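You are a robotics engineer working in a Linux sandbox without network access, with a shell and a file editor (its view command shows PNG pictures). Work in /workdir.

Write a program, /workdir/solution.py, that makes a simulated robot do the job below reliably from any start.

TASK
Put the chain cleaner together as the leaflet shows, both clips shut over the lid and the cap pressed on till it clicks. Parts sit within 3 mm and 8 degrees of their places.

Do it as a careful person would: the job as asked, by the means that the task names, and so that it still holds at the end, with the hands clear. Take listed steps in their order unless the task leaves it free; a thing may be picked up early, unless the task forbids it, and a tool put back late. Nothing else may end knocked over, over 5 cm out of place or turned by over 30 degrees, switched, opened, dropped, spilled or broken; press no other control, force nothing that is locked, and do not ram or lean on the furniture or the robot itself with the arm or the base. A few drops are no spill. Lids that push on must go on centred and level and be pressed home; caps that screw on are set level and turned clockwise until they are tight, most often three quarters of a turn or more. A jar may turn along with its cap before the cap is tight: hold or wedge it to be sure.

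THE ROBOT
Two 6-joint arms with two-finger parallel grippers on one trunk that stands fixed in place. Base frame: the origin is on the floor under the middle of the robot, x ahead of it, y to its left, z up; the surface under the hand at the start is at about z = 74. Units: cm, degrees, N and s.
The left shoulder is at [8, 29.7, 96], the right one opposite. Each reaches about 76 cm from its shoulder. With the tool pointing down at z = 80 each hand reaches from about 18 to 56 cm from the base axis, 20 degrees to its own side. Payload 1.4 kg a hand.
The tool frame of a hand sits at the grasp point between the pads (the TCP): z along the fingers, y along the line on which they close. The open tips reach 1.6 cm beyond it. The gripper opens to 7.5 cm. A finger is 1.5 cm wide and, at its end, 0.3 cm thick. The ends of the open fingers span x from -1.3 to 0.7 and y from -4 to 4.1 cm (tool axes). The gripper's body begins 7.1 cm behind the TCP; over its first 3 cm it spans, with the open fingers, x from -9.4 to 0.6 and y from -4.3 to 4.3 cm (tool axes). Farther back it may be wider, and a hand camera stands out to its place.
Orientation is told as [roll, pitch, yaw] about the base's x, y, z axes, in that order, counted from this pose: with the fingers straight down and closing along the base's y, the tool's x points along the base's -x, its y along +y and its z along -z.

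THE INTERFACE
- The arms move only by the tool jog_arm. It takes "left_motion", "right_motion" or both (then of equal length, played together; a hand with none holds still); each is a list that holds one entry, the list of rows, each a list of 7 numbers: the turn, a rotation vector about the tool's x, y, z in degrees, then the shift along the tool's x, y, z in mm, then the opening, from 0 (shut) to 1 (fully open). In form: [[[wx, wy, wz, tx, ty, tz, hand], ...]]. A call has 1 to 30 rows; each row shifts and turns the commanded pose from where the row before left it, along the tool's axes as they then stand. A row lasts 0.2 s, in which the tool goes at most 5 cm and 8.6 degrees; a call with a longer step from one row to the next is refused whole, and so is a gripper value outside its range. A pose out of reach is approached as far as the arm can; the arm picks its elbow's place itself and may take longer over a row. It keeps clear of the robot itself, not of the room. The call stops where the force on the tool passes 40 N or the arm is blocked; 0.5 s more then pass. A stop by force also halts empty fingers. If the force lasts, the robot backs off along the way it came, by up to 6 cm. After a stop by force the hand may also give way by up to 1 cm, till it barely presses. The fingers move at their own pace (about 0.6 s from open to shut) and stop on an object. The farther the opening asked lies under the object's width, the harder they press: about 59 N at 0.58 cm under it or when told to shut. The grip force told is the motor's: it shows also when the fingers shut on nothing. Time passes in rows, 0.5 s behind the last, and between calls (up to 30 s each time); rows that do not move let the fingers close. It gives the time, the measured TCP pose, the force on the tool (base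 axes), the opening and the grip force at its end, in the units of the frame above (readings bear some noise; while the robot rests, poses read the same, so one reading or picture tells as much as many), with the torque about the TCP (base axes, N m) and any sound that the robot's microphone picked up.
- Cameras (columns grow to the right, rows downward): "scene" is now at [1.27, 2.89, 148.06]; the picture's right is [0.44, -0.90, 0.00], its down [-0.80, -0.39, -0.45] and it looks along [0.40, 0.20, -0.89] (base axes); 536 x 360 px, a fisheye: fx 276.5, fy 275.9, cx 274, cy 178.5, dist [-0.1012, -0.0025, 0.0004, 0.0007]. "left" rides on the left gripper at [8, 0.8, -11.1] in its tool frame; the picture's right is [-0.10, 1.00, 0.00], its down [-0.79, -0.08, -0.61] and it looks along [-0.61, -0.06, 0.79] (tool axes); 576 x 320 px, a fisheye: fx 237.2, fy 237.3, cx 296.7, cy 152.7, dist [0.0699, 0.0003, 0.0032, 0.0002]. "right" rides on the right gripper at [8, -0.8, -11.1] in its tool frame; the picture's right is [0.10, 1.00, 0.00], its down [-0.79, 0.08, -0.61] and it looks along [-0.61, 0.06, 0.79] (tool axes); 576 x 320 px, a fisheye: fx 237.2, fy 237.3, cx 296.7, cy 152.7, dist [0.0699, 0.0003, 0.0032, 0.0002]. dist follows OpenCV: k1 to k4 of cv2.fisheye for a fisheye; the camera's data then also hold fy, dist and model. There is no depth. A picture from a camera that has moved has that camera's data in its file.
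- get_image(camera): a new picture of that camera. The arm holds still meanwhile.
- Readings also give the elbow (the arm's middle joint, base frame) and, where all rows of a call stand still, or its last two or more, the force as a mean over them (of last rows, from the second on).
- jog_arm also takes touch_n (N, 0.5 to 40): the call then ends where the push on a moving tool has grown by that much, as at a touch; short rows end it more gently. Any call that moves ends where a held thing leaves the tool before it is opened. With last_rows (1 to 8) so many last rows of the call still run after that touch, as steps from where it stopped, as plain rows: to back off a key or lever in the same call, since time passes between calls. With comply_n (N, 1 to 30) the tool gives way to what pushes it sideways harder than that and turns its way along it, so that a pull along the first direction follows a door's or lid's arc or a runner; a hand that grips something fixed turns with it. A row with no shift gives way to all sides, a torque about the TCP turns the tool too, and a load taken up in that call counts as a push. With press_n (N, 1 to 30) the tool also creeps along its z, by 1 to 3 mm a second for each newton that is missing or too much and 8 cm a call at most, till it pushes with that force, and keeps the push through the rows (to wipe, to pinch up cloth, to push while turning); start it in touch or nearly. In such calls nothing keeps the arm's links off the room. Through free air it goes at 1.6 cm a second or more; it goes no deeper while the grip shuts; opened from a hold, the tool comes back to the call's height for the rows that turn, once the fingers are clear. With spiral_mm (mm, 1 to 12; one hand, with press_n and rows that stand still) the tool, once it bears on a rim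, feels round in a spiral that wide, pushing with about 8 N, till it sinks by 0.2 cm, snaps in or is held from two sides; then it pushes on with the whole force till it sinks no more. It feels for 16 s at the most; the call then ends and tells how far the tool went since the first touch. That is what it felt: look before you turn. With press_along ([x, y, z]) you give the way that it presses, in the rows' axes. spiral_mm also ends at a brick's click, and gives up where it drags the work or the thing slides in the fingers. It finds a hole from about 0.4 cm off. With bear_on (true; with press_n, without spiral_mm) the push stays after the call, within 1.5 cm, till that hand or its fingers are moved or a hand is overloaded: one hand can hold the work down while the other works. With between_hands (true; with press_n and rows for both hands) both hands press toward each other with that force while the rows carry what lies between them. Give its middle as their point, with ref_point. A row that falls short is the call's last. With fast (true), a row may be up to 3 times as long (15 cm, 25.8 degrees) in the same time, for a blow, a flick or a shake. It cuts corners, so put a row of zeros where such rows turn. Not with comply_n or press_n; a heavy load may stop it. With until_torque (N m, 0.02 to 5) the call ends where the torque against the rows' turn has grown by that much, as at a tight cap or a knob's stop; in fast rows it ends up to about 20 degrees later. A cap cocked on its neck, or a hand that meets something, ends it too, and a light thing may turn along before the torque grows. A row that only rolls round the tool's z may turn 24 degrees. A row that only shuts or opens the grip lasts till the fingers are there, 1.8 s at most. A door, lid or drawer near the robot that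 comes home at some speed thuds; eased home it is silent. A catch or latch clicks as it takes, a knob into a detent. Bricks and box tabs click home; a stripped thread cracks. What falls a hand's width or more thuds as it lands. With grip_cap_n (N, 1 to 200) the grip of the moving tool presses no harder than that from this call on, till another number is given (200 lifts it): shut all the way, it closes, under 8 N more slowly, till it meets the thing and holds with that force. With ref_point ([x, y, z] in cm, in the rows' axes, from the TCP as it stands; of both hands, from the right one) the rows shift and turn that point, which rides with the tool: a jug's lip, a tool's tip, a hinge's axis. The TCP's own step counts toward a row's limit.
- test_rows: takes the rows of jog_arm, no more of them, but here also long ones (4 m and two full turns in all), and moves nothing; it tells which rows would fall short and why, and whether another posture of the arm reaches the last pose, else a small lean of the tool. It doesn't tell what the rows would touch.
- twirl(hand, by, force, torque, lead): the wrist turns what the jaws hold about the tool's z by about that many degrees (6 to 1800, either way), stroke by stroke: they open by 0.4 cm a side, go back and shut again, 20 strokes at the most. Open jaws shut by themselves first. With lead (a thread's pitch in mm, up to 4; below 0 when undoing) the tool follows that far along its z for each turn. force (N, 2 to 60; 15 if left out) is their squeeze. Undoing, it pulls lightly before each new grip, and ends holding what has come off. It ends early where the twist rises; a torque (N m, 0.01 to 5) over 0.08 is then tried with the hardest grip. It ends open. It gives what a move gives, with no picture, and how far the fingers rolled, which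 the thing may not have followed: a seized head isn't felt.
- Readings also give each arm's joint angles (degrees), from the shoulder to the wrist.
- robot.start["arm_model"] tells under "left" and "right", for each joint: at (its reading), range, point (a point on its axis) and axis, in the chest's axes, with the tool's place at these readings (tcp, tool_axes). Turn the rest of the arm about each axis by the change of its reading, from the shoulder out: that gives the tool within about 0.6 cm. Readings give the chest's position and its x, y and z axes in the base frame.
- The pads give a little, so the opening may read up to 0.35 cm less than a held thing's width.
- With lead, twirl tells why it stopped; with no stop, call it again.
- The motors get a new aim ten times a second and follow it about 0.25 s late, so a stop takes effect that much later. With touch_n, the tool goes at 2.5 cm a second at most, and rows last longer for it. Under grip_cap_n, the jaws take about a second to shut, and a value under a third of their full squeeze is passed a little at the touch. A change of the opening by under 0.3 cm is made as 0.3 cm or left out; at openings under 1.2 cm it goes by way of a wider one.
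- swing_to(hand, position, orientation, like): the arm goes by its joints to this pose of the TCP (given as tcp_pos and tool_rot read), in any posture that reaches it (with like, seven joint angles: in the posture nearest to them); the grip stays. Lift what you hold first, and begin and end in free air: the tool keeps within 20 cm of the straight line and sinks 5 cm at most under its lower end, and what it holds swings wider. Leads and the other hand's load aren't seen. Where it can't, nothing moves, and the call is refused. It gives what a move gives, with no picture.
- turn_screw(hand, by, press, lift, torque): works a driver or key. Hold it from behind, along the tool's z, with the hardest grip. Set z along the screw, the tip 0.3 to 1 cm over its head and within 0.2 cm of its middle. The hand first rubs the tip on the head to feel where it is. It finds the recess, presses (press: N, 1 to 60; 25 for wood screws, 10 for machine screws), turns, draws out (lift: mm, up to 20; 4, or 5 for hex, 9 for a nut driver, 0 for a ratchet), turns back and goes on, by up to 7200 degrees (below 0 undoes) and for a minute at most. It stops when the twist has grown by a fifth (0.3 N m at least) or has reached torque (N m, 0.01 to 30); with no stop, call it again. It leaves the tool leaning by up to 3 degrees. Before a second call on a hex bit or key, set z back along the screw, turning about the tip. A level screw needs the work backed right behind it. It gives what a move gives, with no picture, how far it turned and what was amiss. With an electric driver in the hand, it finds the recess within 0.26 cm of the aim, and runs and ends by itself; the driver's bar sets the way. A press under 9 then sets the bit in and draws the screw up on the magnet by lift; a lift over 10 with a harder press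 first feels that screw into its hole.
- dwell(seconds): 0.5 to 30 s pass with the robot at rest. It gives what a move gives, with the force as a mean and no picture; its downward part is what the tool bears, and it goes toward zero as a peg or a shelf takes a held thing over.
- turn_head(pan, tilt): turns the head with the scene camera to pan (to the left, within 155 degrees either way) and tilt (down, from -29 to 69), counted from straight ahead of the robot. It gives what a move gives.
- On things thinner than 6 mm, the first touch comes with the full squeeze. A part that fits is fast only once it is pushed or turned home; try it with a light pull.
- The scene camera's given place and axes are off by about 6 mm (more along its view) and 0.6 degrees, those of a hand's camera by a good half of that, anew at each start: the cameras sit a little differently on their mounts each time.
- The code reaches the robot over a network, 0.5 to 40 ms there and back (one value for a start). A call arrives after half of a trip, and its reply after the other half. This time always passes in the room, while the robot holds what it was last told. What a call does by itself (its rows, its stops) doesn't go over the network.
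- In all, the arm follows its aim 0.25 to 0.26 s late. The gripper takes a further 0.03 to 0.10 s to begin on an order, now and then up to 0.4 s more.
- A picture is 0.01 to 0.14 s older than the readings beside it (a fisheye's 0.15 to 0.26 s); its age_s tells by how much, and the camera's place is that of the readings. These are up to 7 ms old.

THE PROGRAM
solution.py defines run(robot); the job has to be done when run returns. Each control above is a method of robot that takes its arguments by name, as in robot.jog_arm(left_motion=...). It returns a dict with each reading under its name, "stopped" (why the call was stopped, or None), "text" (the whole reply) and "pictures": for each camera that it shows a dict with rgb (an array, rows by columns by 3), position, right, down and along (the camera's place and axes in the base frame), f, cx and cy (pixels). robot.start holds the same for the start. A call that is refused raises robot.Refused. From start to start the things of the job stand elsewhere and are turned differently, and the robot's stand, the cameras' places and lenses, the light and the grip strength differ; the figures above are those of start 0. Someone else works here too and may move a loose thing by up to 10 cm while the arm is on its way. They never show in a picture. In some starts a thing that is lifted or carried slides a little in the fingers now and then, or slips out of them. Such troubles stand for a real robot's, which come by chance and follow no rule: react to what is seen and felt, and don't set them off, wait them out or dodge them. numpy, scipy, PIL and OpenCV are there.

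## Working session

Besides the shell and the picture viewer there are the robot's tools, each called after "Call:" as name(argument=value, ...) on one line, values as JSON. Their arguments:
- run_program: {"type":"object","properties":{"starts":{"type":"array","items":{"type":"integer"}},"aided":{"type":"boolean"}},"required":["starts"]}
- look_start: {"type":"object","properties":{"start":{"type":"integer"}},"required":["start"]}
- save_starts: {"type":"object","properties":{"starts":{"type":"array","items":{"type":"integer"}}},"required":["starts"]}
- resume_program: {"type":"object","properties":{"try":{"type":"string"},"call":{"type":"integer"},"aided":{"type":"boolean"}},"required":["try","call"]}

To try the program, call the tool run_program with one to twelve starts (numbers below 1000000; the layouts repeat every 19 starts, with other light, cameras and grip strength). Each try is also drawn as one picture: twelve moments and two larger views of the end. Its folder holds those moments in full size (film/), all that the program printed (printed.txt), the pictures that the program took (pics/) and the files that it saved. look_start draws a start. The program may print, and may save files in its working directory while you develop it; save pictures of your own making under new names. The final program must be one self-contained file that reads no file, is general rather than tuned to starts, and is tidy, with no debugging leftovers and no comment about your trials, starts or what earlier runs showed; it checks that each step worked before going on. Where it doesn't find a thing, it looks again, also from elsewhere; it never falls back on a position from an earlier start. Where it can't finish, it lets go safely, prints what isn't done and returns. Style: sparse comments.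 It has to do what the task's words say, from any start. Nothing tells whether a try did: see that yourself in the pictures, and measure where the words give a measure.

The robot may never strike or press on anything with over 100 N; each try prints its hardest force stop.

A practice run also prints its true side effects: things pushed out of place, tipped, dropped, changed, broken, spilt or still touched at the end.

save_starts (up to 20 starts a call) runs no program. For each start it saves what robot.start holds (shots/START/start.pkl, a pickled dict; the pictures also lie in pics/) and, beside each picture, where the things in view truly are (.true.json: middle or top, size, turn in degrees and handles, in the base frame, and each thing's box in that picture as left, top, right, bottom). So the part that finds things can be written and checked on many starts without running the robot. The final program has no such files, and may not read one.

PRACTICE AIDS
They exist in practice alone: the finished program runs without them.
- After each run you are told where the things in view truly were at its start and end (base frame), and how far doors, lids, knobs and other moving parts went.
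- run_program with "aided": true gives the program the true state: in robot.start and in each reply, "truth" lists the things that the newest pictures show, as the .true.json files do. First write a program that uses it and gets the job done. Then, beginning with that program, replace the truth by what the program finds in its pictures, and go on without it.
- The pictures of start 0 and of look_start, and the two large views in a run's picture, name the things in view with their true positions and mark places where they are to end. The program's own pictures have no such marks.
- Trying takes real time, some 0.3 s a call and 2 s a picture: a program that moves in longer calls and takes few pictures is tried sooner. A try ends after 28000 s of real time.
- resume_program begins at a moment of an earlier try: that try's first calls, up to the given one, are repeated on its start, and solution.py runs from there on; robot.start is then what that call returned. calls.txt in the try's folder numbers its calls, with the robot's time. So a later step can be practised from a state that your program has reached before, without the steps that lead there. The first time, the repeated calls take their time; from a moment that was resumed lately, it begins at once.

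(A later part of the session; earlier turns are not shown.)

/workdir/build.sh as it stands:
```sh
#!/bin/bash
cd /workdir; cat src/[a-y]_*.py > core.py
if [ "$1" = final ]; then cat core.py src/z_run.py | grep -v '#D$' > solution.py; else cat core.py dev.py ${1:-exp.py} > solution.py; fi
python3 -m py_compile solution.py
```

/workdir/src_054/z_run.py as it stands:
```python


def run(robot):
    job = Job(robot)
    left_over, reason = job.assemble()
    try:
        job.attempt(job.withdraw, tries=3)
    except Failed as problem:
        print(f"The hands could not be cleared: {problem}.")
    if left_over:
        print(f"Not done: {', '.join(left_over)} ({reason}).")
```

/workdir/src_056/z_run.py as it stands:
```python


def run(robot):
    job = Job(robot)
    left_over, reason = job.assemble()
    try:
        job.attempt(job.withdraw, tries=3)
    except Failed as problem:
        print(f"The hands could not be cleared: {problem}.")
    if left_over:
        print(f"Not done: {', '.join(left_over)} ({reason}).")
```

```bash
cd /workdir && ./build.sh final && wc solution.py && sed -n 1,520p solution.py
```

```text
  2411  15135 124755 solution.py
"""Assembles the chain cleaner.

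Models of the parts are fitted to edges in the pictures. One Kalman filter holds the
places of the parts together with the errors of the arms and cameras. The left hand
does the work; the right one watches from the side and fetches what lies on its side.
Lengths are in cm, angles in degrees unless a name says otherwise.
"""
from collections import Counter
from contextlib import suppress
from itertools import islice

import cv2
import numpy as np
from scipy import ndimage, special
from scipy.spatial import ConvexHull
from scipy.spatial.transform import Rotation

TABLE = 74.0
HANDS = ("left", "right")
DOWN = np.diag([-1.0, 1.0, -1.0])


class Failed(Exception):
    """A step did not work."""


class Moved(Failed):
    """A thing is no longer where it was."""


def unit(v):
    return v / (np.linalg.norm(v, axis=-1, keepdims=True) + 1e-12)


def rot(rotvec):
    return cv2.Rodrigues(np.asarray(rotvec, float))[0]


def rotvec(R):
    return Rotation.from_matrix(R).as_rotvec()


def pose(R=None, p=(0, 0, 0)):
    T = np.eye(4)
    if R is not None:
        T[:3, :3] = R
    T[:3, 3] = p
    return T


def shift(x=0.0, y=0.0, z=0.0):
    return pose(None, (x, y, z))


def turn(x=0.0, y=0.0, z=0.0):
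    return pose(rot(np.radians([x, y, z])))


def inv(T):
    return pose(T[:3, :3].T, -T[:3, :3].T @ T[:3, 3])


def apply(T, p):
    return p @ T[:3, :3].T + T[:3, 3]


def twist(v):
    return pose(rot(v[3:]), v[:3])


def adjoint(T):
    R, (x, y, z) = T[:3, :3], T[:3, 3]
    A = np.zeros((6, 6))
    A[:3, :3] = A[3:, 3:] = R
    A[:3, 3:] = np.array([[0, -z, y], [z, 0, -x], [-y, x, 0]]) @ R
    return A


def yaw_of(T):
    return np.degrees(np.arctan2(-T[0, 1], T[1, 1]))


def tilt_of(T):
    return np.degrees(np.arccos(min(1.0, abs(T[2, 2]))))


def wrap(angle, period=360.0):
    return (angle + period / 2) % period - period / 2


def sigmoid(x):
    return 1 / (1 + np.exp(-np.clip(x, -30, 30)))


def sample(image, uv):
    uv = np.asarray(uv, np.float32)
    flat = uv.reshape(-1, 2)
    flat = np.pad(flat, ((0, 256 - len(flat) % 256), (0, 0))).reshape(-1, 256, 2)
    out = cv2.remap(image, flat, None, cv2.INTER_LINEAR, borderMode=cv2.BORDER_REPLICATE)
    return out.reshape(-1, *image.shape[2:])[:uv.size // 2].reshape(uv.shape[:-1] + image.shape[2:])


# ---------------------------------------------------------------- shapes

def box(x0, x1, y0, y1, z0, z1):
    return np.array([[x, y, z] for x in (x0, x1) for y in (y0, y1) for z in (z0, z1)], float)


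def lathe(profile, at=(0, 0, 0), axis=2, n=24):
    a = (np.arange(n) + 0.5) * 2 * np.pi / n
    rings = [np.c_[1.004 * r * np.cos(a), 1.004 * r * np.sin(a), np.full(n, h)] for r, h in profile]
    return np.roll(np.concatenate(rings), axis + 1, 1) + at


def tube(inner, outer, height, at, n=20):
    a = np.arange(n + 1) * 2 * np.pi / n
    return [np.array([[r * np.cos(t), r * np.sin(t), z] for r in (inner, outer) for t in a[i:i + 2]
                      for z in (0, height)]) + at for i in range(n)]


class Solid:
    """A union of convex pieces of one colour, with points along its edges."""

    def __init__(self, colour, pieces, keep=None, step=0.17):
        self.colour, self.corners = colour, np.concatenate(pieces)
        planes, edges = [], []
        for v in pieces:
            hull = ConvexHull(v)
            eq = hull.equations
            face = (np.abs(eq[:, None] - eq[None]).max(2) < 1e-5).argmax(1)
            planes.append(eq[np.unique(face)])
            for i, k in np.ndindex(hull.neighbors.shape):
                j = hull.neighbors[i, k]
                if i < j and face[i] != face[j]:
                    a, b = v[np.delete(hull.simplices[i], k)]
                    n = max(1, round(np.linalg.norm(b - a) / step))
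                    along = a + (np.arange(n)[:, None] + 0.5) / n * (b - a)
                    edges.append(np.c_[along, np.tile(np.r_[unit(b - a), eq[i, :3], eq[j, :3]], (n, 1))])
        self.planes = np.concatenate(planes)
        self.starts = np.cumsum([0] + [len(p) for p in planes[:-1]])
        self.centre = (self.corners.min(0) + self.corners.max(0)) / 2
        self.radius = np.linalg.norm(self.corners - self.centre, axis=1).max()
        edges = np.concatenate(edges)
        mix = np.linspace(0, 1, 7)[:, None, None, None]
        cloud = np.concatenate([self.corners, edges[:, :3]] + [(mix * v + (1 - mix) * v[:, None]).reshape(-1, 3) for v in pieces])
        self.cloud = cloud[np.unique(np.rint(cloud / (0.3 + 0.05 * self.radius)), axis=0, return_index=True)[1]]
        p, _, n1, n2 = np.split(edges, 4, 1)
        real = np.ones(len(p), bool) if keep is None else keep(p)
        for a, b in ((n1, n2), (n2, n1)):
            real &= self.distance(p + 0.01 * unit(b - a * (a * b).sum(1, keepdims=True)) - 0.002 * a) > 0
        self.points, self.tangents, self.n1, self.n2 = np.split(edges[real], 4, 1)

    def distance(self, p):
        return np.maximum.reduceat(p @ self.planes[:, :3].T + self.planes[:, 3], self.starts, 1).min(1)

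    def hit(self, eye, rays):
        """How far along each ray the solid begins, in lengths of that ray."""
        out = np.full(len(rays), np.inf)
        near = np.linalg.norm(np.cross(unit(rays), self.centre - eye), axis=1) < self.radius
        if near.any():
            slope = rays[near] @ self.planes[:, :3].T + 1e-12
            t = -(self.planes[:, :3] @ eye + self.planes[:, 3]) / slope
            enter = np.maximum.reduceat(np.where(slope < 0, t, 0), self.starts, 1)
            leave = np.minimum.reduceat(np.where(slope > 0, t, 1e9), self.starts, 1)
            out[near] = np.where(enter < leave, enter, np.inf).min(1)
        return out

    def edges(self, eye, creases=True):
        """Edge points that face the eye: place, outward direction, and whether on an outline."""
        view = self.points - eye
        a, b = (view * self.n1).sum(1), (view * self.n2).sum(1)
        outline = a * b < 0
        k = outline | (creases & (a < 0) & ((self.n1 * self.n2).sum(1) < 0.8))
        out = unit(np.cross(view[k], self.tangents[k]))
        out *= np.where((out * (self.n1 + self.n2)[k]).sum(1) < 0, -1, 1)[:, None]
        lift = np.where(outline[k, None], out, (self.n1 + self.n2)[k])
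        return self.points[k] + 0.004 * lift, out, outline[k]


# The tub's x points to the sponge's end; the cup and the handle's slot are on its -y wall.
RIM = 4.8
NOTCHES = (-5.0, -1.1, 2.8)
CUP = (5.5, -3.27)
SLOT = -4.2
HINGE = (0.8, 2.7, 3.4)


def tub_model():
    pieces = [box(-7.5, 7.5, -2.2, 2.2, 0, 0.3), box(4.68, 5.02, -2.1, 2.1, 0, 3.6)] + tube(0.87, 1.16, 1.38, (*CUP, 0))
    xs = [-7.5] + [x + s * 0.37 for x in NOTCHES for s in (-1, 1)] + [7.5]
    for s in (-1, 1):
        pieces += [box(-7.5, 7.5, s * 1.9, s * 2.2, 0, 3.8), box(s * 7.2, s * 7.5, -2.2, 2.2, 0, 3.71),
                   box(SLOT + s * 0.95, SLOT + s * 1.25, -2.98, -2.1, 0, 2.52),
                   box(SLOT + s * 0.5, SLOT + s * 1.25, -2.98, -2.7, 0, 2.52)]
        pieces += [box(xs[i], xs[i + 1], s * 1.9, s * 2.2, 3.7, RIM) for i in (0, 2, 4, 6)]
        for k in (-1, 1):
            pieces += [box(s * 7.2, s * 7.5, k * 0.74, k * 2.2, 3.6, RIM),
                       box(HINGE[0] + s * 1.17, HINGE[0] + s * 1.44, k * 2.1, k * 2.82, 3.15, 3.6)]
    return [Solid("blue", pieces)]


def finger_model(side):
    def plate(*outline):
        return np.array([[x, side * y, z] for x, z in outline
                         for y in (np.interp(z, (-5.5, 1.6), (0.34, -0.03)), np.interp(z, (-5.5, -1, 1.6), (2.62, 0.79, 0.33)))])

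    pieces = [plate((0.55, 1.6), (-0.53, 1.6), (-3.09, -1), (0.575, -1)), plate((0.575, -1), (-3.09, -1), (-9.4, -5.5), (0.62, -5.5)),
              plate((-5, -2), (-9.6, -3.8), (-9.6, -5.5), (-5, -5.5)), box(-9.6, 0.6, side * 0.34, side * 2.62, -7, -5.5)]
    return [Solid("grey", pieces, keep=lambda p: (p[:, 2] > -5.2) & (p[:, 0] > -3.7))]


def drum(radius, half):
    return lathe([(radius, -half), (radius, half)], axis=1, n=24 if radius > 1 else 16)


def sponge_model(x=0.94, y=1.76):
    return [Solid("yellow", [box(-x, x, -y, y, 0.03, 5.34)])]


AXLE = [drum(0.44, 1.85), drum(0.29, 2.17)]
MODELS = {
    "tub": tub_model(),
    "tub hull": [Solid(None, [box(-7.8, 7.8, -2.5, 2.5, -0.2, RIM + 0.3)])],
    "clip": [Solid("orange", [box(-1.17, 1.17, -0.17, 0.12, -0.16, 2.26), box(-1.17, 1.17, -0.49, 0.6, 2.0, 2.26)],
                   keep=lambda p: np.abs(p[:, 0]) < 1.15)],
    "brush": [Solid("black", [drum(1.64, 0.88)]), Solid("pale", AXLE + [drum(0.75, 0.98)])],
    "paddle": [Solid("yellow", AXLE + [drum(1.64, 0.89)])],
    "blades": [Solid("yellow", AXLE + [drum(0.72, 0.95)] + [apply(turn(y=a), box(-1.66, 1.66, -0.9, 0.9, -0.11, 0.11))
                                                           for a in range(0, 180, 36)])],
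    "sponge": sponge_model(),
    "magnet": [Solid("steel", [lathe([(0.79, 2.05), (0.72, 2.19)])]), Solid("mirror", [lathe([(0.78, 0.02), (0.78, 2.05)])])],
    "cap": [Solid("orange", [lathe([(1.06, 0), (1.06, 1.15), (1.0, 1.26)])])],
    "handle": [Solid("gloss", [lathe([(0.79, -4.45), (1.11, -3.86), (1.0, 3.27), (0.76, 3.56)], (0, 0, 1.1), 1),
                               box(-0.43, 0.43, 3.3, 4.2, 0.13, 2.16), box(-0.85, 0.85, 4.13, 4.46, 0.13, 2.26)])],
    "lid": [Solid("clear", [box(-7.8, 7.8, s * 0.7, s * 2.48, 0, 1.08) for s in (-1, 1)] + [box(-7.5, 7.5, -2.19, 2.19, 0.9, 2.81)]),
            Solid("blue", [lathe([(0.65, 2.8), (0.65, 3.66)])])],
    "finger+": finger_model(1),
    "finger-": finger_model(-1),
    "palm": [Solid(None, [box(-9.6, 0.9, -4.5, 4.5, -9, -6), lathe([(3.2, -9), (3.2, -24)], (-4.4, 0, 0), n=10)])],
}


# ---------------------------------------------------------------- pictures

SHINY = ("steel", "mirror")
USUAL_WOOD = np.float32([0.25, -0.37, 4.5])


class Picture:
    """A fisheye picture, with colours told relative to the table's wood."""

    def __init__(self, data, wood=None):
        self.focal = np.array([data["f"], data["fy"]], float)
        self.middle = np.array([data["cx"], data["cy"]], float) - 0.5
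        self.dist = np.array(data["dist"], float)
        self.lens = np.zeros(4)
        axes = np.array([data["right"], data["down"], data["along"]]).T
        self.given = pose(Rotation.from_matrix(axes).as_matrix(), data["position"])
        self.rgb = cv2.GaussianBlur(data["rgb"].astype(np.float32), (0, 0), 0.6)
        self.size = np.array(self.rgb.shape[1::-1])
        log = np.log(self.rgb + 6)
        tone = np.dstack([log[..., 0] - log[..., 1], log[..., 2] - log[..., 1], log.mean(2)])
        self.wood = self.find_wood(tone, wood)
        self.red, self.blue, self.light = np.moveaxis(tone - (USUAL_WOOD if self.wood is None else self.wood), 2, 0)
        self.maps = {}

    def find_wood(self, tone, known):
        uv = np.mgrid[:self.size[0]:4, :self.size[1]:4].reshape(2, -1).T
        spot = on_plane(self.given, self.ray(uv), TABLE)
        uv = uv[(np.linalg.norm(spot[:, :2] - (43, 10), axis=1) < 22) & self.shows(uv)]
        tones = tone[uv[:, 1], uv[:, 0]]
        if known is None:
            tones = tones[tones[:, 0] - tones[:, 1] > 0.15]
        else:
            tones = tones[np.abs(tones[:, :2] - known[:2]).max(1) < 0.12]
        if len(tones) < 200:
            return known
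        wood = np.median(tones, 0)
        return wood if known is None else np.r_[known[:2], wood[2]]

    def project(self, p, lens=None):
        lens = self.lens if lens is None else lens
        r = np.hypot(p[..., 0], p[..., 1]) + 1e-9
        t = np.arctan2(r, p[..., 2])
        return p[..., :2] * (t * self.stretch(t, lens) / r)[..., None] * self.focal + self.middle + lens[2:]

    def stretch(self, t, lens):
        k, u = self.dist, t * t
        return 1 + lens[0] + u * (k[0] + lens[1] + u * (k[1] + u * (k[2] + u * k[3])))

    def ray(self, uv):
        m = (np.asarray(uv, float) - self.middle - self.lens[2:]) / self.focal
        d = np.linalg.norm(m, axis=-1) + 1e-9
        t = d
        for _ in range(8):
            t = np.minimum(d / self.stretch(t, self.lens), 1.6)
        return np.concatenate([m * (np.sin(t) / d)[..., None], np.cos(t)[..., None]], -1)

    def shows(self, uv, border=3):
        inside = ((uv >= border) & (uv < self.size - border - 1)).all(-1)
        return inside & (np.linalg.norm(uv - self.middle, axis=-1) < 255)

    def pixels(self):
        return np.moveaxis(np.mgrid[:self.size[1], :self.size[0]][::-1], 0, 2)

    def likeness(self, colour):
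        if colour not in self.maps:
            self.maps[colour] = self.classify(colour).astype(np.float32)
        return self.maps[colour]

    def classify(self, colour):
        red, blue, light = self.red, self.blue, self.light
        cool = blue - red

        def over(value, limit, soft):
            return sigmoid((value - limit) / soft)

        if colour == "blue":
            return over(cool, 0.85, 0.1)
        if colour == "clear":
            return over(cool, 0.42, 0.06) * over(-cool, -1.5, 0.1) * over(light, -0.45, 0.1)
        if colour == "yellow":
            return over(-blue - 1.5 * red, 0.2, 0.04) * over(-red - 0.05 * blue, -0.08, 0.025) * over(-blue, 0.03, 0.03)
        if colour == "orange":
            return over(red, 0.17, 0.03) * over(-blue, -0.1, 0.05)
        if colour == "paint":
            return np.maximum(over(cool, 0.62, 0.03) * over(-light, 0.2, 0.03), over(red, 0.45, 0.03))
        if colour == "wood":
            return over(-np.abs(red + 0.6 * blue), -0.1, 0.02) * over(-np.abs(blue), -0.2, 0.03) * over(light, -0.9, 0.1)
        if colour == "table":
            red, blue = (cv2.GaussianBlur(m, (0, 0), 1.2) for m in (red, blue))
            return over(-np.abs(red + 0.3 * blue), -0.045, 0.008) * over(-np.abs(blue + 0.02), -0.09, 0.01)
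        if colour in SHINY:
            near = [cv2.medianBlur(np.uint8(np.clip(128 + 100 * m, 0, 255)), 31) / 100 - 1.28 for m in (cool, light)]
            if colour == "steel":
                return over(cool - np.minimum(near[0], 0.08), 0.13, 0.03) * over(-cool, -0.95, 0.08) * over(light, -0.8, 0.1)
            return over(near[1] - light, 0.1, 0.04) * over(-np.abs(cool + 0.15), -0.28, 0.04) * over(light, -1.2, 0.1)
        neutral = over(cool, 0.13, 0.05) * over(-cool, -0.9, 0.08)
        if colour == "black":
            return np.maximum(neutral, over(-np.abs(cool), -0.9, 0.08) * over(-light, 1.0, 0.1)) * over(-light, 0.3, 0.1)
        if colour == "gloss":
            black = self.likeness("black")
            return np.minimum(1, 0.5 * black + 0.7 * neutral * ndimage.maximum_filter(black, 3 if self.camera == "scene" else 21))
        if colour == "pale":
            return neutral * over(light, -0.55, 0.1)
        if colour == "paper":
            return over(cool, 0.25, 0.05) * over(light, 0.3, 0.05)
        return neutral * over(cool, 0.22, 0.05) * over(-light, -0.3, 0.1)

    def find_edges(self, uv, normal, reach, colour, outline):
        """The best edge within reach along each normal: its offset and a weight."""
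        s = np.arange(-reach - 2, reach + 2.01, 0.5)
        path = uv[:, None] + s[None, :, None] * normal[:, None]
        rgb, like = sample(self.rgb, path), sample(self.likeness(colour), path)
        step, hue = rgb[:, 5:-3] - rgb[:, 3:-5], unit(rgb[:, 4:-4] + 5)
        before, after, s = like[:, :-8], like[:, 8:], s[4:-4]
        if colour in SHINY:
            fits = np.ones_like(before)
        else:
            fits = np.where(outline[:, None], before * (1 - 0.85 * after), before * after)
            step -= 0.6 * outline[:, None, None] * hue * (step * hue).sum(2, keepdims=True)
        g = np.linalg.norm(step, axis=2)
        score = np.zeros_like(g)
        score[:, 1:-1] = (g[:, 1:-1] >= g[:, 2:]) & (g[:, 1:-1] > g[:, :-2])
        score *= fits * g * g / (g * g + (12 if colour == "gloss" else 40))
        i = np.arange(len(uv))
        j = (score * np.sqrt(g) * np.exp(-0.7 * (s / reach) ** 2)).argmax(1).clip(1, len(s) - 2)
        a, b, c = g[i, j - 1], g[i, j], g[i, j + 1]
        return s[j] + 0.25 * np.clip((a - c) / (a - 2 * b + c - 1e-6), -1, 1), score[i, j] * (score[i, j] > 0.12)


def on_plane(camera, rays, z):
    d = rays @ camera[:3, :3].T
    return camera[:3, 3] + d * ((z - camera[2, 3]) / np.minimum(d[..., 2:], -1e-3))


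# ---------------------------------------------------------------- arms

JOINTS = [0, 1, 3, 4, 5, 6]


class Kinematics:
    def __init__(self, start, hand):
        model = start["arm_model"][hand]
        chest = np.array(start["chest position"])
        self.at = np.array(model["at"])[JOINTS]
        self.low, self.high = np.array(model["range"], float)[JOINTS].T
        self.points = np.array(model["point"])[JOINTS] + chest
        self.axes = unit(np.array(model["axis"])[JOINTS])
        self.tool = pose(Rotation.from_matrix(np.array(model["tool_axes"]).T).as_matrix(), model["tcp"] + chest)
        self.square = np.array([0, 0, 90, 0, 90, 0.0])
        axes, points, tool = self.chain(self.square)
        wrist = np.array([points[4, 0], points[0, 1], points[5, 2]])
        self.foot, self.shoulder = points[0, :2], points[1, ::2] - (points[0, 0], 0)
        self.links = np.diff(np.r_[points[1:4], [wrist]][:, ::2], axis=0) @ (1, -1j)
        self.wrist, self.level = apply(inv(tool), wrist), tool[:3, :3]
        self.signs = np.sign(axes.sum(1))

    def chain(self, q):
        T, axes, points = np.eye(4), [], []
        for a, p, angle in zip(self.axes, self.points, np.radians(q - self.at)):
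            axes.append(T[:3, :3] @ a)
            points.append(apply(T, p))
            R = rot(a * angle)
            T = T @ pose(R, p - R @ p)
        return np.array(axes), np.array(points), T @ self.tool

    def forward(self, q):
        return self.chain(q)[2]

    def jacobian(self, q, about=None):
        """Motion of a point (the TCP if none is given) and turn in radians, for each joint's degree."""
        axes, points, T = self.chain(q)
        about = T[:3, 3] if about is None else about
        return np.r_[np.cross(axes, about - points).T, axes.T] * np.pi / 180

    def gravity(self, q):
        axes, p, T = self.chain(q)
        masses = ((1.3, (p[1] + p[2]) / 2), (1.0, (p[2] + p[3]) / 2), (0.45, (p[3] + p[4]) / 2),
                  (0.4, p[5]), (0.8, apply(T, np.array([-3.5, 0, -11]))))
        moment = [sum(m * (c - p[j]) for m, c in masses[max(j - 1, 0):]) for j in range(6)]
        return (np.cross(moment, (0, 0, -0.0981)) * axes).sum(1)

    def inverse(self, T, margin=0.0):
        """The elbow-up joint angles for a pose, or None."""
        wrist = apply(T, self.wrist)
        dx, dy = wrist[:2] - self.foot
        azimuth = np.arctan2(dy, dx)
        R = rot((0, 0, -azimuth)) @ T[:3, :3] @ self.level.T
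        pitch, side, roll = np.arctan2(-R[2, 0], R[0, 0]), np.arcsin(R[1, 0].clip(-1, 1)), np.arctan2(-R[1, 2], R[1, 1])
        goal = (np.array([np.hypot(dx, dy), wrist[2]]) - self.shoulder) @ (1, -1j) - self.links[2] * np.exp(1j * pitch)
        (a, b), d = np.abs(self.links[:2]), abs(goal)
        if not abs(a - b) + 1 < d < (a + b) * np.cos(np.radians(4 + margin)):
            return None
        upper = a * np.exp(1j * (np.angle(goal) - np.arccos((a * a + d * d - b * b) / (2 * a * d))))
        lean, fore = np.angle(upper / self.links[0]), np.angle((goal - upper) / self.links[1])
        q = self.square + self.signs * wrap(np.degrees([azimuth, lean, fore - lean, pitch - fore, side, roll]))
        return q if ((q > self.low + margin) & (q < self.high - margin)).all() else None

    def read(self, reply, hand):
        """Joint angles, sharpened with the finer reading of the tool's place."""
        q = np.array(reply[hand + "_joint angles"])[JOINTS]
        R = Rotation.from_euler("xyz", reply[hand + "_tool_rot"], degrees=True).as_matrix() @ DOWN
        T = self.forward(q)
        weight = np.repeat([1 / 0.006, 1 / np.radians(0.03)], 3)
        J = self.jacobian(q) * weight[:, None]
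        miss = np.r_[reply[hand + "_tcp_pos"] - T[:3, 3], rotvec(R @ T[:3, :3].T)] * weight
        return q + np.linalg.solve(J.T @ J + np.eye(6) / 0.03 ** 2, J.T @ miss)


# ---------------------------------------------------------------- what is where

KINDS = {"tub": "tub", "magnet": "magnet", "sponge": "sponge", "brush 1": "brush", "paddle": "paddle",
         "brush 2": "brush", "handle": "handle", "lid": "lid", "cap": "cap"}
REST = {"brush": 1.65, "paddle": 1.65}
FALLEN = {"sponge": [shift(z=0.94) @ turn(y=90) @ shift(z=-2.69), shift(z=1.76) @ turn(x=90) @ shift(z=-2.69)],
          "brush": [shift(z=1.77) @ turn(x=46), shift(z=1.77) @ turn(x=-46)]}
FALLEN["paddle"] = FALLEN["brush"]
PROPPED = TABLE + 0.5
PERIOD = {"tub": 360, "handle": 360, "magnet": 0, "cap": 0}
PLAY = np.array([0.12, 0.1, 0.1, 0.2, 0.15, 0.15])


def spread(x, y, z, roll, pitch, yaw):
    return np.r_[x, y, z, np.radians([roll, pitch, yaw])]


def clip_pose(side, angle):
    return shift(HINGE[0], side * HINGE[1], HINGE[2]) @ turn(z=90 - 90 * side) @ turn(x=-angle)


class Thing:
    def __init__(self, name, kind):
        self.name, self.kind, self.parent, self.T = name, kind, None, None
        self.last, self.sought = None, 0  # where it was lost, and how often it has been sought since
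        self.pads = self.width = self.gripped = None
        self.rests = [shift(z=REST.get(kind, 0.0))]
        self.shape(MODELS[kind])

    def shape(self, solids):
        self.solids = [(solid, np.eye(4)) for solid in solids]

    def on_table(self, x, y, yaw):
        return shift(x, y, TABLE) @ turn(z=yaw) @ self.rests[0]

    def leans(self):
        return self.kind == "lid" and self.parent is None and self.T[2, 3] > PROPPED

    def cloud(self):
        return np.concatenate([apply(local, solid.cloud) for solid, local in self.solids])


class World:
    """Kalman filter over the errors of arms and cameras and the poses of the things."""

    def __init__(self, arms):
        self.arms, self.things = arms, {name: Thing(name, kind) for name, kind in KINDS.items()}
        self.mounts, self.wood, self.latest, self.clips, self.calibrated = {}, {}, {}, {}, set()
        lens = np.array([0.004, 0.002, 0.6, 0.6])
        blocks = {("mount", "scene"): spread(0.6, 0.6, 0.9, 0.6, 0.6, 0.6), ("lens", "scene"): lens}
        for hand in HANDS:
            blocks["arm", hand] = np.r_[[2.0] * 6, 0.1, 0.15, 0.5, 0.08, 0.03, 0.03, 0.06, 0.06, 0.05]
            blocks["play", hand], blocks["lens", hand] = PLAY, lens
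            blocks["base", hand] = spread(0.3, 0.3, 0.3, 0.4, 0.6, 0.2)
            blocks["mount", hand] = spread(0.35, 0.35, 0.5, 0.4, 0.4, 0.4)
        blocks.update({name: np.zeros(6) for name in self.things})
        ends = np.cumsum([len(b) for b in blocks.values()])
        self.slot = {key: slice(end - len(b), end) for (key, b), end in zip(blocks.items(), ends)}
        self.P = np.diag(np.concatenate(list(blocks.values())) ** 2)
        self.x = np.zeros(len(self.P))
        for hand in HANDS:
            self.x[self.slot["arm", hand]][9:] = (-0.35, -0.05, -0.03, -0.15, -0.17, -0.1)
        self.set_clips({1: 80, -1: 80})

    def set_clips(self, angles):
        self.clips.update(angles)
        self.things["tub"].solids[1:] = [(MODELS["clip"][0], clip_pose(s, a)) for s, a in self.clips.items()]

    def factors(self, hand, q, lag):
        return np.c_[np.eye(6), np.diag(self.arms[hand].kin.gravity(q))[:, 1:4], np.diag(lag.clip(-2.5, 2.5))]
```

```bash
cd /workdir && sed -n 520,1010p solution.py
```

```text
        return np.c_[np.eye(6), np.diag(self.arms[hand].kin.gravity(q))[:, 1:4], np.diag(lag.clip(-2.5, 2.5))]

    def joint_error(self, hand, q, lag, x=None):
        x = self.x if x is None else x
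        return self.factors(hand, q, lag) @ x[self.slot["arm", hand]] + x[self.slot["play", hand]]

    def base(self, hand, x=None):
        foot = shift(*self.arms[hand].kin.foot, 92)
        return foot @ twist((self.x if x is None else x)[self.slot["base", hand]]) @ inv(foot), foot

    def frame(self, name, x=None):
        """Pose of a hand or a thing, and how the state moves it."""
        x = self.x if x is None else x
        if name is None:
            return np.eye(4), np.zeros((6, len(x)))
        if name in self.things:
            thing = self.things[name]
            if thing.T is None:
                raise Moved(f"the {name} is not where it was")
            T, J = self.frame(thing.parent, x)
            T = T @ thing.T @ twist(x[self.slot[name]])
            J[:, self.slot[name]] = adjoint(T)
            return T, J
        arm = self.arms[name]
        A = self.factors(name, arm.q, arm.aim - arm.q)
        q = arm.q + A @ x[self.slot["arm", name]] + x[self.slot["play", name]]
        base, foot = self.base(name, x)
        J = np.zeros((6, len(x)))
        J[:, self.slot["play", name]] = arm.kin.jacobian(q, np.zeros(3))
        J[:, self.slot["arm", name]] = J[:, self.slot["play", name]] @ A
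        J[:, self.slot["base", name]] = adjoint(foot)
        return base @ arm.kin.forward(q), J

    def pose(self, name):
        return self.frame(name)[0]

    def known(self, name):
        return name not in self.things or self.things[name].T is not None and self.known(self.things[name].parent)

    def root(self, name):
        """The hand or the loose thing that a thing rides with."""
        while name in self.things and self.things[name].parent is not None:
            name = self.things[name].parent
        return name

    def assembly(self, name):
        """The solids of a thing and of all that is fitted to it, with their poses in its frame."""
        fitted = [(child, thing) for child, thing in self.things.items() if thing.parent == name]
        return self.things[name].solids + [(solid, thing.T @ T) for child, thing in fitted for solid, T in self.assembly(child)]

    def cloud(self, name):
        return np.concatenate([apply(local, solid.cloud) for solid, local in self.assembly(name)])

    def camera(self, picture, x=None):
        x = self.x if x is None else x
        name = picture.camera
        T, J = self.frame(None if name == "scene" else name, x)
        T = T @ (picture.given if name == "scene" else self.mounts[name]) @ twist(x[self.slot["mount", name]])
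        J[:, self.slot["mount", name]] = adjoint(T)
        picture.lens = x[self.slot["lens", name]]
        return T, J

    def picture(self, camera, data):
        picture = Picture(data, self.wood.get(camera))
        picture.camera, self.latest[camera] = camera, picture
        if picture.wood is not None:
            self.wood.setdefault(camera, picture.wood)
        if camera in HANDS and camera not in self.mounts:
            self.mounts[camera] = inv(self.arms[camera].kin.forward(self.arms[camera].q)) @ picture.given
        if camera in HANDS and camera not in self.calibrated and self.arms[camera].width > 3:
            self.calibrate(picture)
        return picture

    def fade(self, key, keep, sigma):
        s = self.slot[key]
        self.x[s] *= keep
        self.P[s] *= keep[:, None]
        self.P[:, s] *= keep
        self.P[s, s] += np.diag(sigma ** 2)

    def arm_moved(self, hand, travel, steered):
        keep = np.exp(-0.07 * np.minimum(steered, 1) - travel / 15)
        self.fade(("play", hand), keep, PLAY * np.sqrt(1 - keep ** 2))

    def loosen(self, name, sigma, axes=np.eye(4)):
        A = adjoint(axes) * sigma
        self.P[self.slot[name], self.slot[name]] += A @ A.T

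    def put(self, name, parent, T, sigma):
        self.things[name].parent, self.things[name].T = parent, T
        self.fade(name, np.zeros(6), sigma)

    def hand_over(self, name, parent, symmetry=np.eye(4)):
        """Lets a thing ride with another parent, from where it is now."""
        (T, J), (B, JB) = self.frame(name), self.frame(parent)
        T = T @ symmetry
        F = np.eye(len(self.x))
        F[self.slot[name]] = adjoint(inv(T)) @ (J - JB)
        self.P = F @ self.P @ F.T
        self.things[name].parent, self.things[name].T = parent, inv(B) @ T

    def bodies(self, x=None):
        """Every solid whose place is known: owner, solid, pose and Jacobian."""
        out = []
        for name, thing in self.things.items():
            if self.known(name):
                T, J = self.frame(name, x)
                out += [(name, solid, T @ local, J) for solid, local in thing.solids]
        for hand, arm in self.arms.items():
            T, J = self.frame(hand, x)
            out += [(hand, MODELS[part][0], T @ shift(y=side * arm.width / 2), J)
                    for part, side in (("finger+", 1), ("finger-", -1), ("palm", 0))]
        return out

    @staticmethod
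    def visible(picture, camera, bodies, k, creases=True):
        """Edge points of body k in view: place, outward direction, whether against another colour."""
        _, solid, T, _ = bodies[k]
        eye = camera[:3, 3]
        p, out, outline = solid.edges(apply(inv(T), eye), creases and solid.colour in ("blue", "grey"))
        spacing = 0.17 * picture.focal[0] / np.linalg.norm(apply(T, solid.centre) - eye)
        keep = picture.shows(picture.project(apply(inv(camera) @ T, p)))
        keep &= np.arange(len(p)) % max(1, int(2 / spacing)) == 0
        p, out, outline = p[keep], out[keep], outline[keep]
        gap = 0.17 * 2 / spacing
        rays = np.concatenate([apply(T, p + d * out) - eye for d in (0, gap, -gap)])
        hidden, same = np.zeros(len(p), bool), np.zeros(len(p), bool)
        for j, (_, other, B, _) in enumerate(bodies):
            t = other.hit(apply(inv(B), eye), rays @ B[:3, :3]).reshape(3, -1)
            hidden |= (t[0] < 1) | (t[1] < 0.98) | ((t[2] < 0.98) & (j != k))
            if other.colour == solid.colour or other.colour in SHINY and solid.colour in SHINY:
                same |= np.isfinite(t[1])
        hidden |= same & (solid.colour not in ("blue", "grey", "yellow") or not creases)
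        return p[~hidden], out[~hidden], (outline & ~same)[~hidden]

    @staticmethod
    def image_of(picture, T, p, out):
        uv = picture.project(apply(T, p))
        return uv, unit(picture.project(apply(T, p + 0.01 * out)) - uv)

    @staticmethod
    def match(picture, camera, mine, others, window, on_wood=False):
        """Slides the silhouette of some bodies over the colours. Gives score, shift and share in view."""
        corners = np.concatenate([picture.project(apply(inv(camera) @ T, solid.corners)) for _, solid, T, _ in mine])
        low, high = corners.min(0), corners.max(0)
        if (high < 0).any() or (low > picture.size).any() or (high - low).max() > 600:
            return 0.0, np.zeros(2), 0.0
        step = max(0.7, np.sqrt(np.prod(high - low + 1) / 1100))
        n = int(np.ceil(window / step))
        wide = np.dstack(np.meshgrid(*[np.arange(a - (n + 4) * step, b + (n + 5) * step, step) for a, b in zip(low, high)]))
        grid = wide[n:len(wide) - n, n:wide.shape[1] - n]
        rays = picture.ray(grid.reshape(-1, 2)) @ camera[:3, :3].T
        depth = np.array([solid.hit(apply(inv(T), camera[:3, 3]), rays @ T[:3, :3]) for _, solid, T, _ in mine + others])
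        depth = depth.reshape(-1, *grid.shape[:2])
        whole, shown = np.isfinite(depth[:len(mine)]).any(0), picture.shows(grid)
        inside = [whole & shown & (depth.argmin(0) == k) for k in range(len(mine))]
        ring = ndimage.binary_dilation(whole, iterations=4) & ~ndimage.binary_dilation(whole) & shown
        for (_, solid, _, _), d in zip(others, depth[len(mine):]):
            if on_wood or solid.colour in (None, mine[0][1].colour):
                ring &= np.isinf(d)
        if np.sum(inside) < 8:
            return 0.0, np.zeros(2), 0.0

        def total(colour, mask):
            return cv2.matchTemplate(sample(picture.likeness(colour), wide), np.float32(mask), cv2.TM_CCORR)

        fill = sum(total(b[1].colour, mask) for b, mask in zip(mine, inside)) / np.sum(inside)
        around = total("wood" if on_wood else mine[0][1].colour, ring) / max(ring.sum(), 1)
        score = fill * (around if on_wood else 1 - around)
        d = np.mgrid[-n:n + 1, -n:n + 1]
        best = np.unravel_index((score * np.exp(-0.04 * (d * d).sum(0) / (n * n + 1))).argmax(), score.shape)
        return float(score[best]), (np.array(best[::-1]) - n) * step, np.sum(inside) / whole.sum()

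    def overlay(self, picture, name, x=None):
        """How well a thing matches the picture where it is thought to be."""
        bodies = self.bodies(x)
        return self.match(picture, self.camera(picture, x)[0], [b for b in bodies if b[0] == name], [b for b in bodies if b[0] != name], 0)

    def turn_blades(self, picture):
        """From the side the paddle shows single blades. Turns them as the picture has them."""
        T, camera, blades = self.pose("paddle"), self.camera(picture)[0], MODELS["blades"][0]
        if abs(unit(apply(inv(T), camera[:3, 3]))[1]) > 0.6:
            others = [b for b in self.bodies() if b[0] != "paddle"]
            phase = max(range(0, 36, 3), key=lambda a: self.match(picture, camera, [(None, blades, T @ turn(y=a), None)], others, 3)[0])
            self.things["paddle"].solids = [(blades, turn(y=phase))]

    def facing(self, picture):
        """From -1 to 1, how far a picture shows the tub's cup on the expected side and not opposite."""
        camera, T, vote = self.camera(picture)[0], self.pose("tub"), 0.0
        screens = [b[1:3] for b in self.bodies() if b[1] is not MODELS["tub"][0]] + [(MODELS["tub hull"][0], T)]
        for sign in (1, -1):
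            p = apply(T, lathe([(0.95, 0.3), (0.95, 0.7), (0.95, 1.1)], (*CUP, 0)) * (sign, sign, 1))
            uv = picture.project(apply(inv(camera), p))
            clear = picture.shows(uv)
            for solid, B in screens:
                clear &= np.isinf(solid.hit(apply(inv(B), camera[:3, 3]), (p - camera[:3, 3]) @ B[:3, :3]))
            vote += sign * np.mean(clear * (2 * sample(picture.likeness("blue"), uv) - 1))
        return np.clip(vote, -1, 1)

    def rows(self, picture, view, body, p, normal):
        """Image of edge points, and how the state moves them along their normals."""
        (camera, JC), (_, _, T, J) = view, body
        spot = apply(T, p)
        local = apply(inv(camera), spot)
        uv = picture.project(local)
        pull = np.stack([((picture.project(local + 1e-3 * e) - uv) * normal).sum(1) for e in np.eye(3)], 1) * 1e3
        pull = pull @ camera[:3, :3].T
        rows = np.c_[pull, np.cross(spot, pull)] @ (J - JC)
        for i, e in enumerate(np.eye(4), self.slot["lens", picture.camera].start):
            rows[:, i] = ((picture.project(local, picture.lens + 1e-3 * e) - uv) * normal).sum(1) * 1e3
        return uv, rows

    def calibrate(self, picture):
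        """Finds how a hand's camera sits on its mount, from the fingers in its picture."""
        hand, fits = picture.camera, []
        for depth in (-0.9, -0.45, 0, 0.45, 0.9, 1.35):
            start = self.x.copy()
            start[self.slot["mount", hand]][2] += depth
            start = self.fit(picture, [hand], start=start)[0]
            fits.append(self.fit(picture, [hand], False, start))
        x, P, share = max(fits, key=lambda fit: fit[2][hand] or 0)
        if (share[hand] or 0) > 0.62:
            self.accept(x, P)
            self.calibrated.add(hand)

    def fit(self, picture, names, slide=True, start=None):
        """Fits the named things to a picture. Gives the new state, and each one's share of edges found
        (None where it is out of view)."""
        x, seen, offsets = self.x if start is None else start, {}, {}
        view, bodies = self.camera(picture, x), self.bodies(x)
        groups = {name: [k for k, b in enumerate(bodies) if b[0] == name and b[1].colour] for name in names}
        for name, which in groups.items():
            centre = np.tile(bodies[which[0]][1].centre, (2, 1))
            rows = self.rows(picture, view, bodies[which[0]], centre, np.eye(2))[1]
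            doubt = np.sqrt(np.diag(rows @ self.P @ rows.T).max())
            offsets[name] = np.zeros(2)
            if slide and doubt > 1.5:
                others = [b for b in bodies if b[0] != name]
                score, offset, _ = self.match(picture, view[0], [bodies[k] for k in which], others, min(3 * doubt + 2, 45))
                offsets[name] = offset * (score > 0.3)
        for n, reach in enumerate((5, 4, 3, 2, 1.5, 1.5)):
            view, bodies, found = self.camera(picture, x), self.bodies(x), {}
            for name, which in groups.items():
                parts = []
                for k in which:
                    if n in (0, 1, 3):
                        seen[k] = self.visible(picture, view[0], bodies, k, creases=n > 2)
                    p, out, outline = seen[k]
                    if len(p):
                        normal = self.image_of(picture, inv(view[0]) @ bodies[k][2], p, out)[1]
                        uv, rows = self.rows(picture, view, bodies[k], p, normal)
                        lead = offsets[name] * (n == 0)
                        miss, weight = picture.find_edges(uv + lead, normal, reach, bodies[k][1].colour, outline)
                        parts.append((rows, miss + normal @ lead, weight, outline, normal, uv))
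                if parts:
                    found[name] = [np.concatenate(column) for column in zip(*parts)]
            new, P = self.solve(x, found, reach, trust=n == 0)
            x, step = new, new - x
        share = dict.fromkeys(names)
        for name, (rows, miss, weight, outline, *_) in found.items():
            good = (weight > 0.2) & (np.abs(miss - rows @ step) < 1)
            if outline.sum() > 9:
                share[name] = good[outline].sum() / (outline.sum() + 3)
        return x, P, share

    def solve(self, x, found, reach, trust):
        step = np.zeros(len(x))
        for n in range(3):
            H, g = np.zeros_like(self.P), np.zeros(len(x))
            for rows, miss, weight, outline, normal, _ in found.values():
                if n or not trust:
                    weight = weight / (1 + ((miss - rows @ step) / (0.3 * reach)) ** 2) ** (1 + (n > 0))
                weight = weight * np.where(outline, 1, 0.5)
                weight = weight / (0.3 * reach) ** 2 / (1 + weight.sum() / 80)
                # Blur swells or shifts a whole outline; that must not pass for distance.
                bias = np.c_[0.25 * outline, 0.1 * normal]
                B, R = bias * weight[:, None], rows * weight[:, None]
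                R -= B @ np.linalg.solve(np.eye(3) + bias.T @ B, B.T @ rows)
                H += R.T @ rows
                g += R.T @ miss
            P = np.linalg.solve(np.eye(len(x)) + self.P @ H, self.P)
            step = self.x - x + P @ (g + H @ (x - self.x))
        return x + step, (P + P.T) / 2

    def accept(self, x, P):
        self.x, self.P = x.copy(), P
        for name, thing in self.things.items():
            if thing.T is not None:
                thing.T = thing.T @ twist(self.x[self.slot[name]])
            self.x[self.slot[name]] = 0


# ---------------------------------------------------------------- moving and looking

PARK = np.array([-45, -5, 100, 85, 90, 0.0])
OPEN = 7.5
# How far each joint trails its command, moving down (row 0) and up (row 1) in angle.
LAG = np.array([[-0.45, -1.8, -1.15, -1.1, -1.0, -0.8], [0.45, 1.4, 0.8, 1.05, 1.0, 0.8]])
STIFFNESS = np.array([80, 80, 80, 10, 10, 10.0])  # N m / rad


class Stopped(Failed):
    """A move ended early."""


class Arm:
    def __init__(self, start, hand):
        self.kin = Kinematics(start, hand)
        self.q = self.kin.read(start, hand)
        self.aim, self.width, self.opening = self.q.copy(), start[hand + "_gripper_width"], OPEN
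        self.lag, self.adrift = LAG.copy(), False

    def within_range(self, q):
        return np.clip(q, self.kin.low + 0.7, self.kin.high - 0.7)

    def lag_at(self, q):
        """The shoulder's friction grows with the weight that it bears."""
        return self.lag * (1, 0.31 + 0.081 * abs(self.kin.gravity(q)[1]), 1, 1, 1, 1)


def between(A, B, step=1.0, angle=4.0):
    r, d = rotvec(A[:3, :3].T @ B[:3, :3]), B[:3, 3] - A[:3, 3]
    n = int(max(np.linalg.norm(d) / step, np.degrees(np.linalg.norm(r)) / angle)) + 1
    return [pose(A[:3, :3] @ rot(r * t), A[:3, 3] + d * t) for t in np.arange(1, n + 1) / n]


def rows_through(poses, opening):
    steps = [inv(a) @ b for a, b in zip(poses, poses[1:])]
    return [[*map(float, np.r_[np.degrees(rotvec(s[:3, :3])), 10 * s[:3, 3]]), opening / OPEN] for s in steps]


class Rig:
    def __init__(self, robot):
        self.robot = robot
        self.arms = {hand: Arm(robot.start, hand) for hand in HANDS}
        self.world = World(self.arms)
        self.reply, self.still, self.heard = robot.start, True, ""
        for camera, data in robot.start["pictures"].items():
            self.world.picture(camera, data)

    def note(self, reply):
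        self.reply = reply
        self.heard += " ".join(line for line in reply["text"].split("\n") if line.startswith("heard"))
        for hand, arm in self.arms.items():
            q = arm.kin.read(reply, hand)
            self.world.arm_moved(hand, np.maximum(np.abs(q - arm.q) - 0.06, 0), 0)
            arm.q, arm.width = q, reply[hand + "_gripper_width"]

    def reset_command(self, hand):
        """After a stop the arm's command is unknown. A swing to where it stands makes it known again."""
        arm, q = self.arms[hand], self.arms[hand].q
        position, orientation, like = (list(self.reply[hand + key]) for key in ("_tcp_pos", "_tool_rot", "_joint angles"))
        try:
            self.note(self.robot.swing_to(hand=hand, position=position, orientation=orientation, like=like))
            arm.aim, arm.adrift = q, False
        except self.robot.Refused:
            arm.adrift = True

    def send(self, hand, aims, opening=None, pause=0, **options):
        """Plays joint commands as rows of tool steps."""
        arm = self.arms[hand]
        if arm.adrift:
            self.reset_command(hand)
        arm.opening = arm.opening if opening is None else float(np.clip(opening, 0, OPEN))
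        aims = arm.within_range([arm.aim] + list(aims))
        poses = [arm.kin.forward(arm.aim)]
        for aim in aims[1:]:
            poses += between(poses[-1], arm.kin.forward(aim), 4.5, 8)
        rows = rows_through(poses + poses[-1:] * pause, arm.opening)
        self.world.arm_moved(hand, 0, np.abs(np.diff(aims, axis=0)).sum(0))
        before, arm.aim, self.still = arm.aim, aims[-1], pause >= 2
        for i in range(0, len(rows), 30):
            try:
                self.note(self.robot.jog_arm(**{hand + "_motion": [rows[i:i + 30]]}, **options))
            except self.robot.Refused as reason:
                arm.aim, arm.adrift = (before, arm.adrift) if i == 0 else (arm.q.copy(), True)
                raise Stopped(f"a move of the {hand} arm was refused: {reason}")
            if self.reply["stopped"] or "out of reach" in self.reply["text"]:
                arm.aim, arm.adrift, self.still = arm.q.copy(), True, False
                raise Stopped(f"the {hand} arm stopped: {self.reply['stopped'] or 'out of reach'}")

    def joints(self, hand):
        """True joint angles as far as they are known."""
        arm = self.arms[hand]
        return arm.q + self.world.joint_error(hand, arm.q, arm.aim - arm.q)

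    def solve(self, hand, T, margin=0.0):
        """True joint angles for a true pose, or None where the readings could not get there."""
        kin = self.arms[hand].kin
        q = kin.inverse(inv(self.world.base(hand)[0]) @ T, -12)
        if q is None:
            return None
        read = q - self.world.joint_error(hand, q, np.zeros(6))
        free = (read > kin.low + 1.5 + margin) & (read < kin.high - 1.5 - margin)
        return q if free.all() and 23 + 2 * margin < read[2] < 168 - margin and read[0] < 80 - margin else None

    def hindrance(self, hand, path, opening):
        """Asks what would stop the arm along a path: nothing, the other arm or something else."""
        arm = self.arms[hand]
        path = [path[i] for i in np.unique(np.linspace(0, len(path) - 1, 29).round().astype(int))]
        aims = arm.within_range([arm.aim] + [q - self.world.joint_error(hand, q, np.zeros(6)) + (0.5, 0, 1.5, 0, 0, 0) for q in path])
        try:
            reply = self.robot.test_rows(**{hand + "_motion": [rows_through([arm.kin.forward(q) for q in aims], opening)]})
        except self.robot.Refused:
            return "refused"
        return None if "fall short" not in reply["text"] else "arm" if "the other arm" in reply["text"] else "body"

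    def follow(self, hand, path, opening=None, free=True, least=0.1, **options):
        """Leads the true joints along a path. Each command runs ahead by the joint's friction, and
        comes back at the end, so that the joint does not creep on."""
        arm = self.arms[hand]
        at, aim, aims = self.joints(hand), arm.aim.copy(), []
        way, moved = np.zeros(6, int), np.zeros(6, bool)

        def command(q, lag):
            return q - self.world.joint_error(hand, q, lag) + lag

        for q in path:
            go = np.abs(q - at) > least
            way, at, moved = np.where(go, q > at, way), np.where(go, q, at), moved | go
            aim = np.where(go, command(at, arm.lag_at(at)[way, np.arange(6)]), aim)
            aims.append(aim)
        self.send(hand, aims + [aim] * 3 + [np.where(moved, command(at, arm.lag_at(at).mean(0)), aim)], opening, 1, **options)
        self.still = True
        if free:
            arm.lag[way, np.arange(6)] += 0.25 * moved * np.clip(at - self.joints(hand), -0.6, 0.6)
            arm.lag = np.clip(arm.lag, LAG - 0.9, LAG + 0.9)

    def bear_down(self, hand, force, local):
        """Pushes straight down with a point on the tool, by commanding the joints past where they are."""
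        arm = self.arms[hand]
        point = apply(arm.kin.forward(arm.q), np.array(local))
        give = np.degrees(arm.kin.jacobian(arm.q, point)[2] * -force * 1.8 / np.pi / STIFFNESS)
        aim = arm.q + give + arm.lag.mean(0) + np.clip(give, -1, 1) * (arm.lag[1] - arm.lag[0]) / 2
        self.send(hand, np.linspace(arm.aim, aim, 5)[1:], pause=4)

    def straight(self, hand, poses, step):
        """Joint angles along straight lines through the poses."""
        poses, goals = poses[:1], poses[1:]
        for goal in goals:
            poses += between(poses[-1], goal, step, 4 * step)
        path = [self.solve(hand, T, -1) for T in poses[1:]]
        if path[-1] is None:
            raise Failed(f"the {hand} hand cannot reach there")
        return [q for q in path if q is not None]

    def line(self, hand, goals, step=0.8, **options):
        self.follow(hand, self.straight(hand, [self.world.pose(hand)] + goals, step), **options)

    def tool_at(self, hand, q):
        return self.world.base(hand)[0] @ self.arms[hand].kin.forward(q)

    def joint_path(self, hand, goals, ease=0.5):
        """Joint angles, a row apart, from goal to goal."""
        kin, path = self.arms[hand].kin, [self.joints(hand)]
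        for goal in goals:
            start = path[-1]
            n = int(1.3 * max(len(between(kin.forward(start), kin.forward(goal), 3.0, 7)), np.abs(goal - start).max() / 7)) + 1
            t = np.arange(1, n + 1) / n
            path += list(start + np.outer(t - ease * np.sin(2 * np.pi * t) / (2 * np.pi), goal - start))
        return path[1:]

    def grip(self, hand, opening, force=None):
        options = {} if force is None else {"grip_cap_n": force}
        self.send(hand, [], opening, pause=4 if force is None else 8, **options)

    def turn_head(self, pan, tilt):
        self.note(self.robot.turn_head(pan=pan, tilt=tilt))
        self.still = False

    def look(self, camera):
        if not self.still:
            self.note(self.robot.dwell(seconds=0.5))
            self.still = True
        return self.world.picture(camera, self.robot.get_image(camera=camera)["pictures"][camera])


# ---------------------------------------------------------------- finding things

CELLS = np.moveaxis(np.mgrid[10:90.0, -50:70.0], 0, 2)
CELLS = np.dstack([CELLS, np.full(CELLS.shape[:2], TABLE)])


def in_reach(p):
    return (p[..., 0] > 17) & (p[..., 0] < 84) & (p[..., 1] > -38) & (p[..., 1] < 58)


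class Finder:
    """Searches pictures for the things, and maps what else stands on the table."""

    def __init__(self, world):
```

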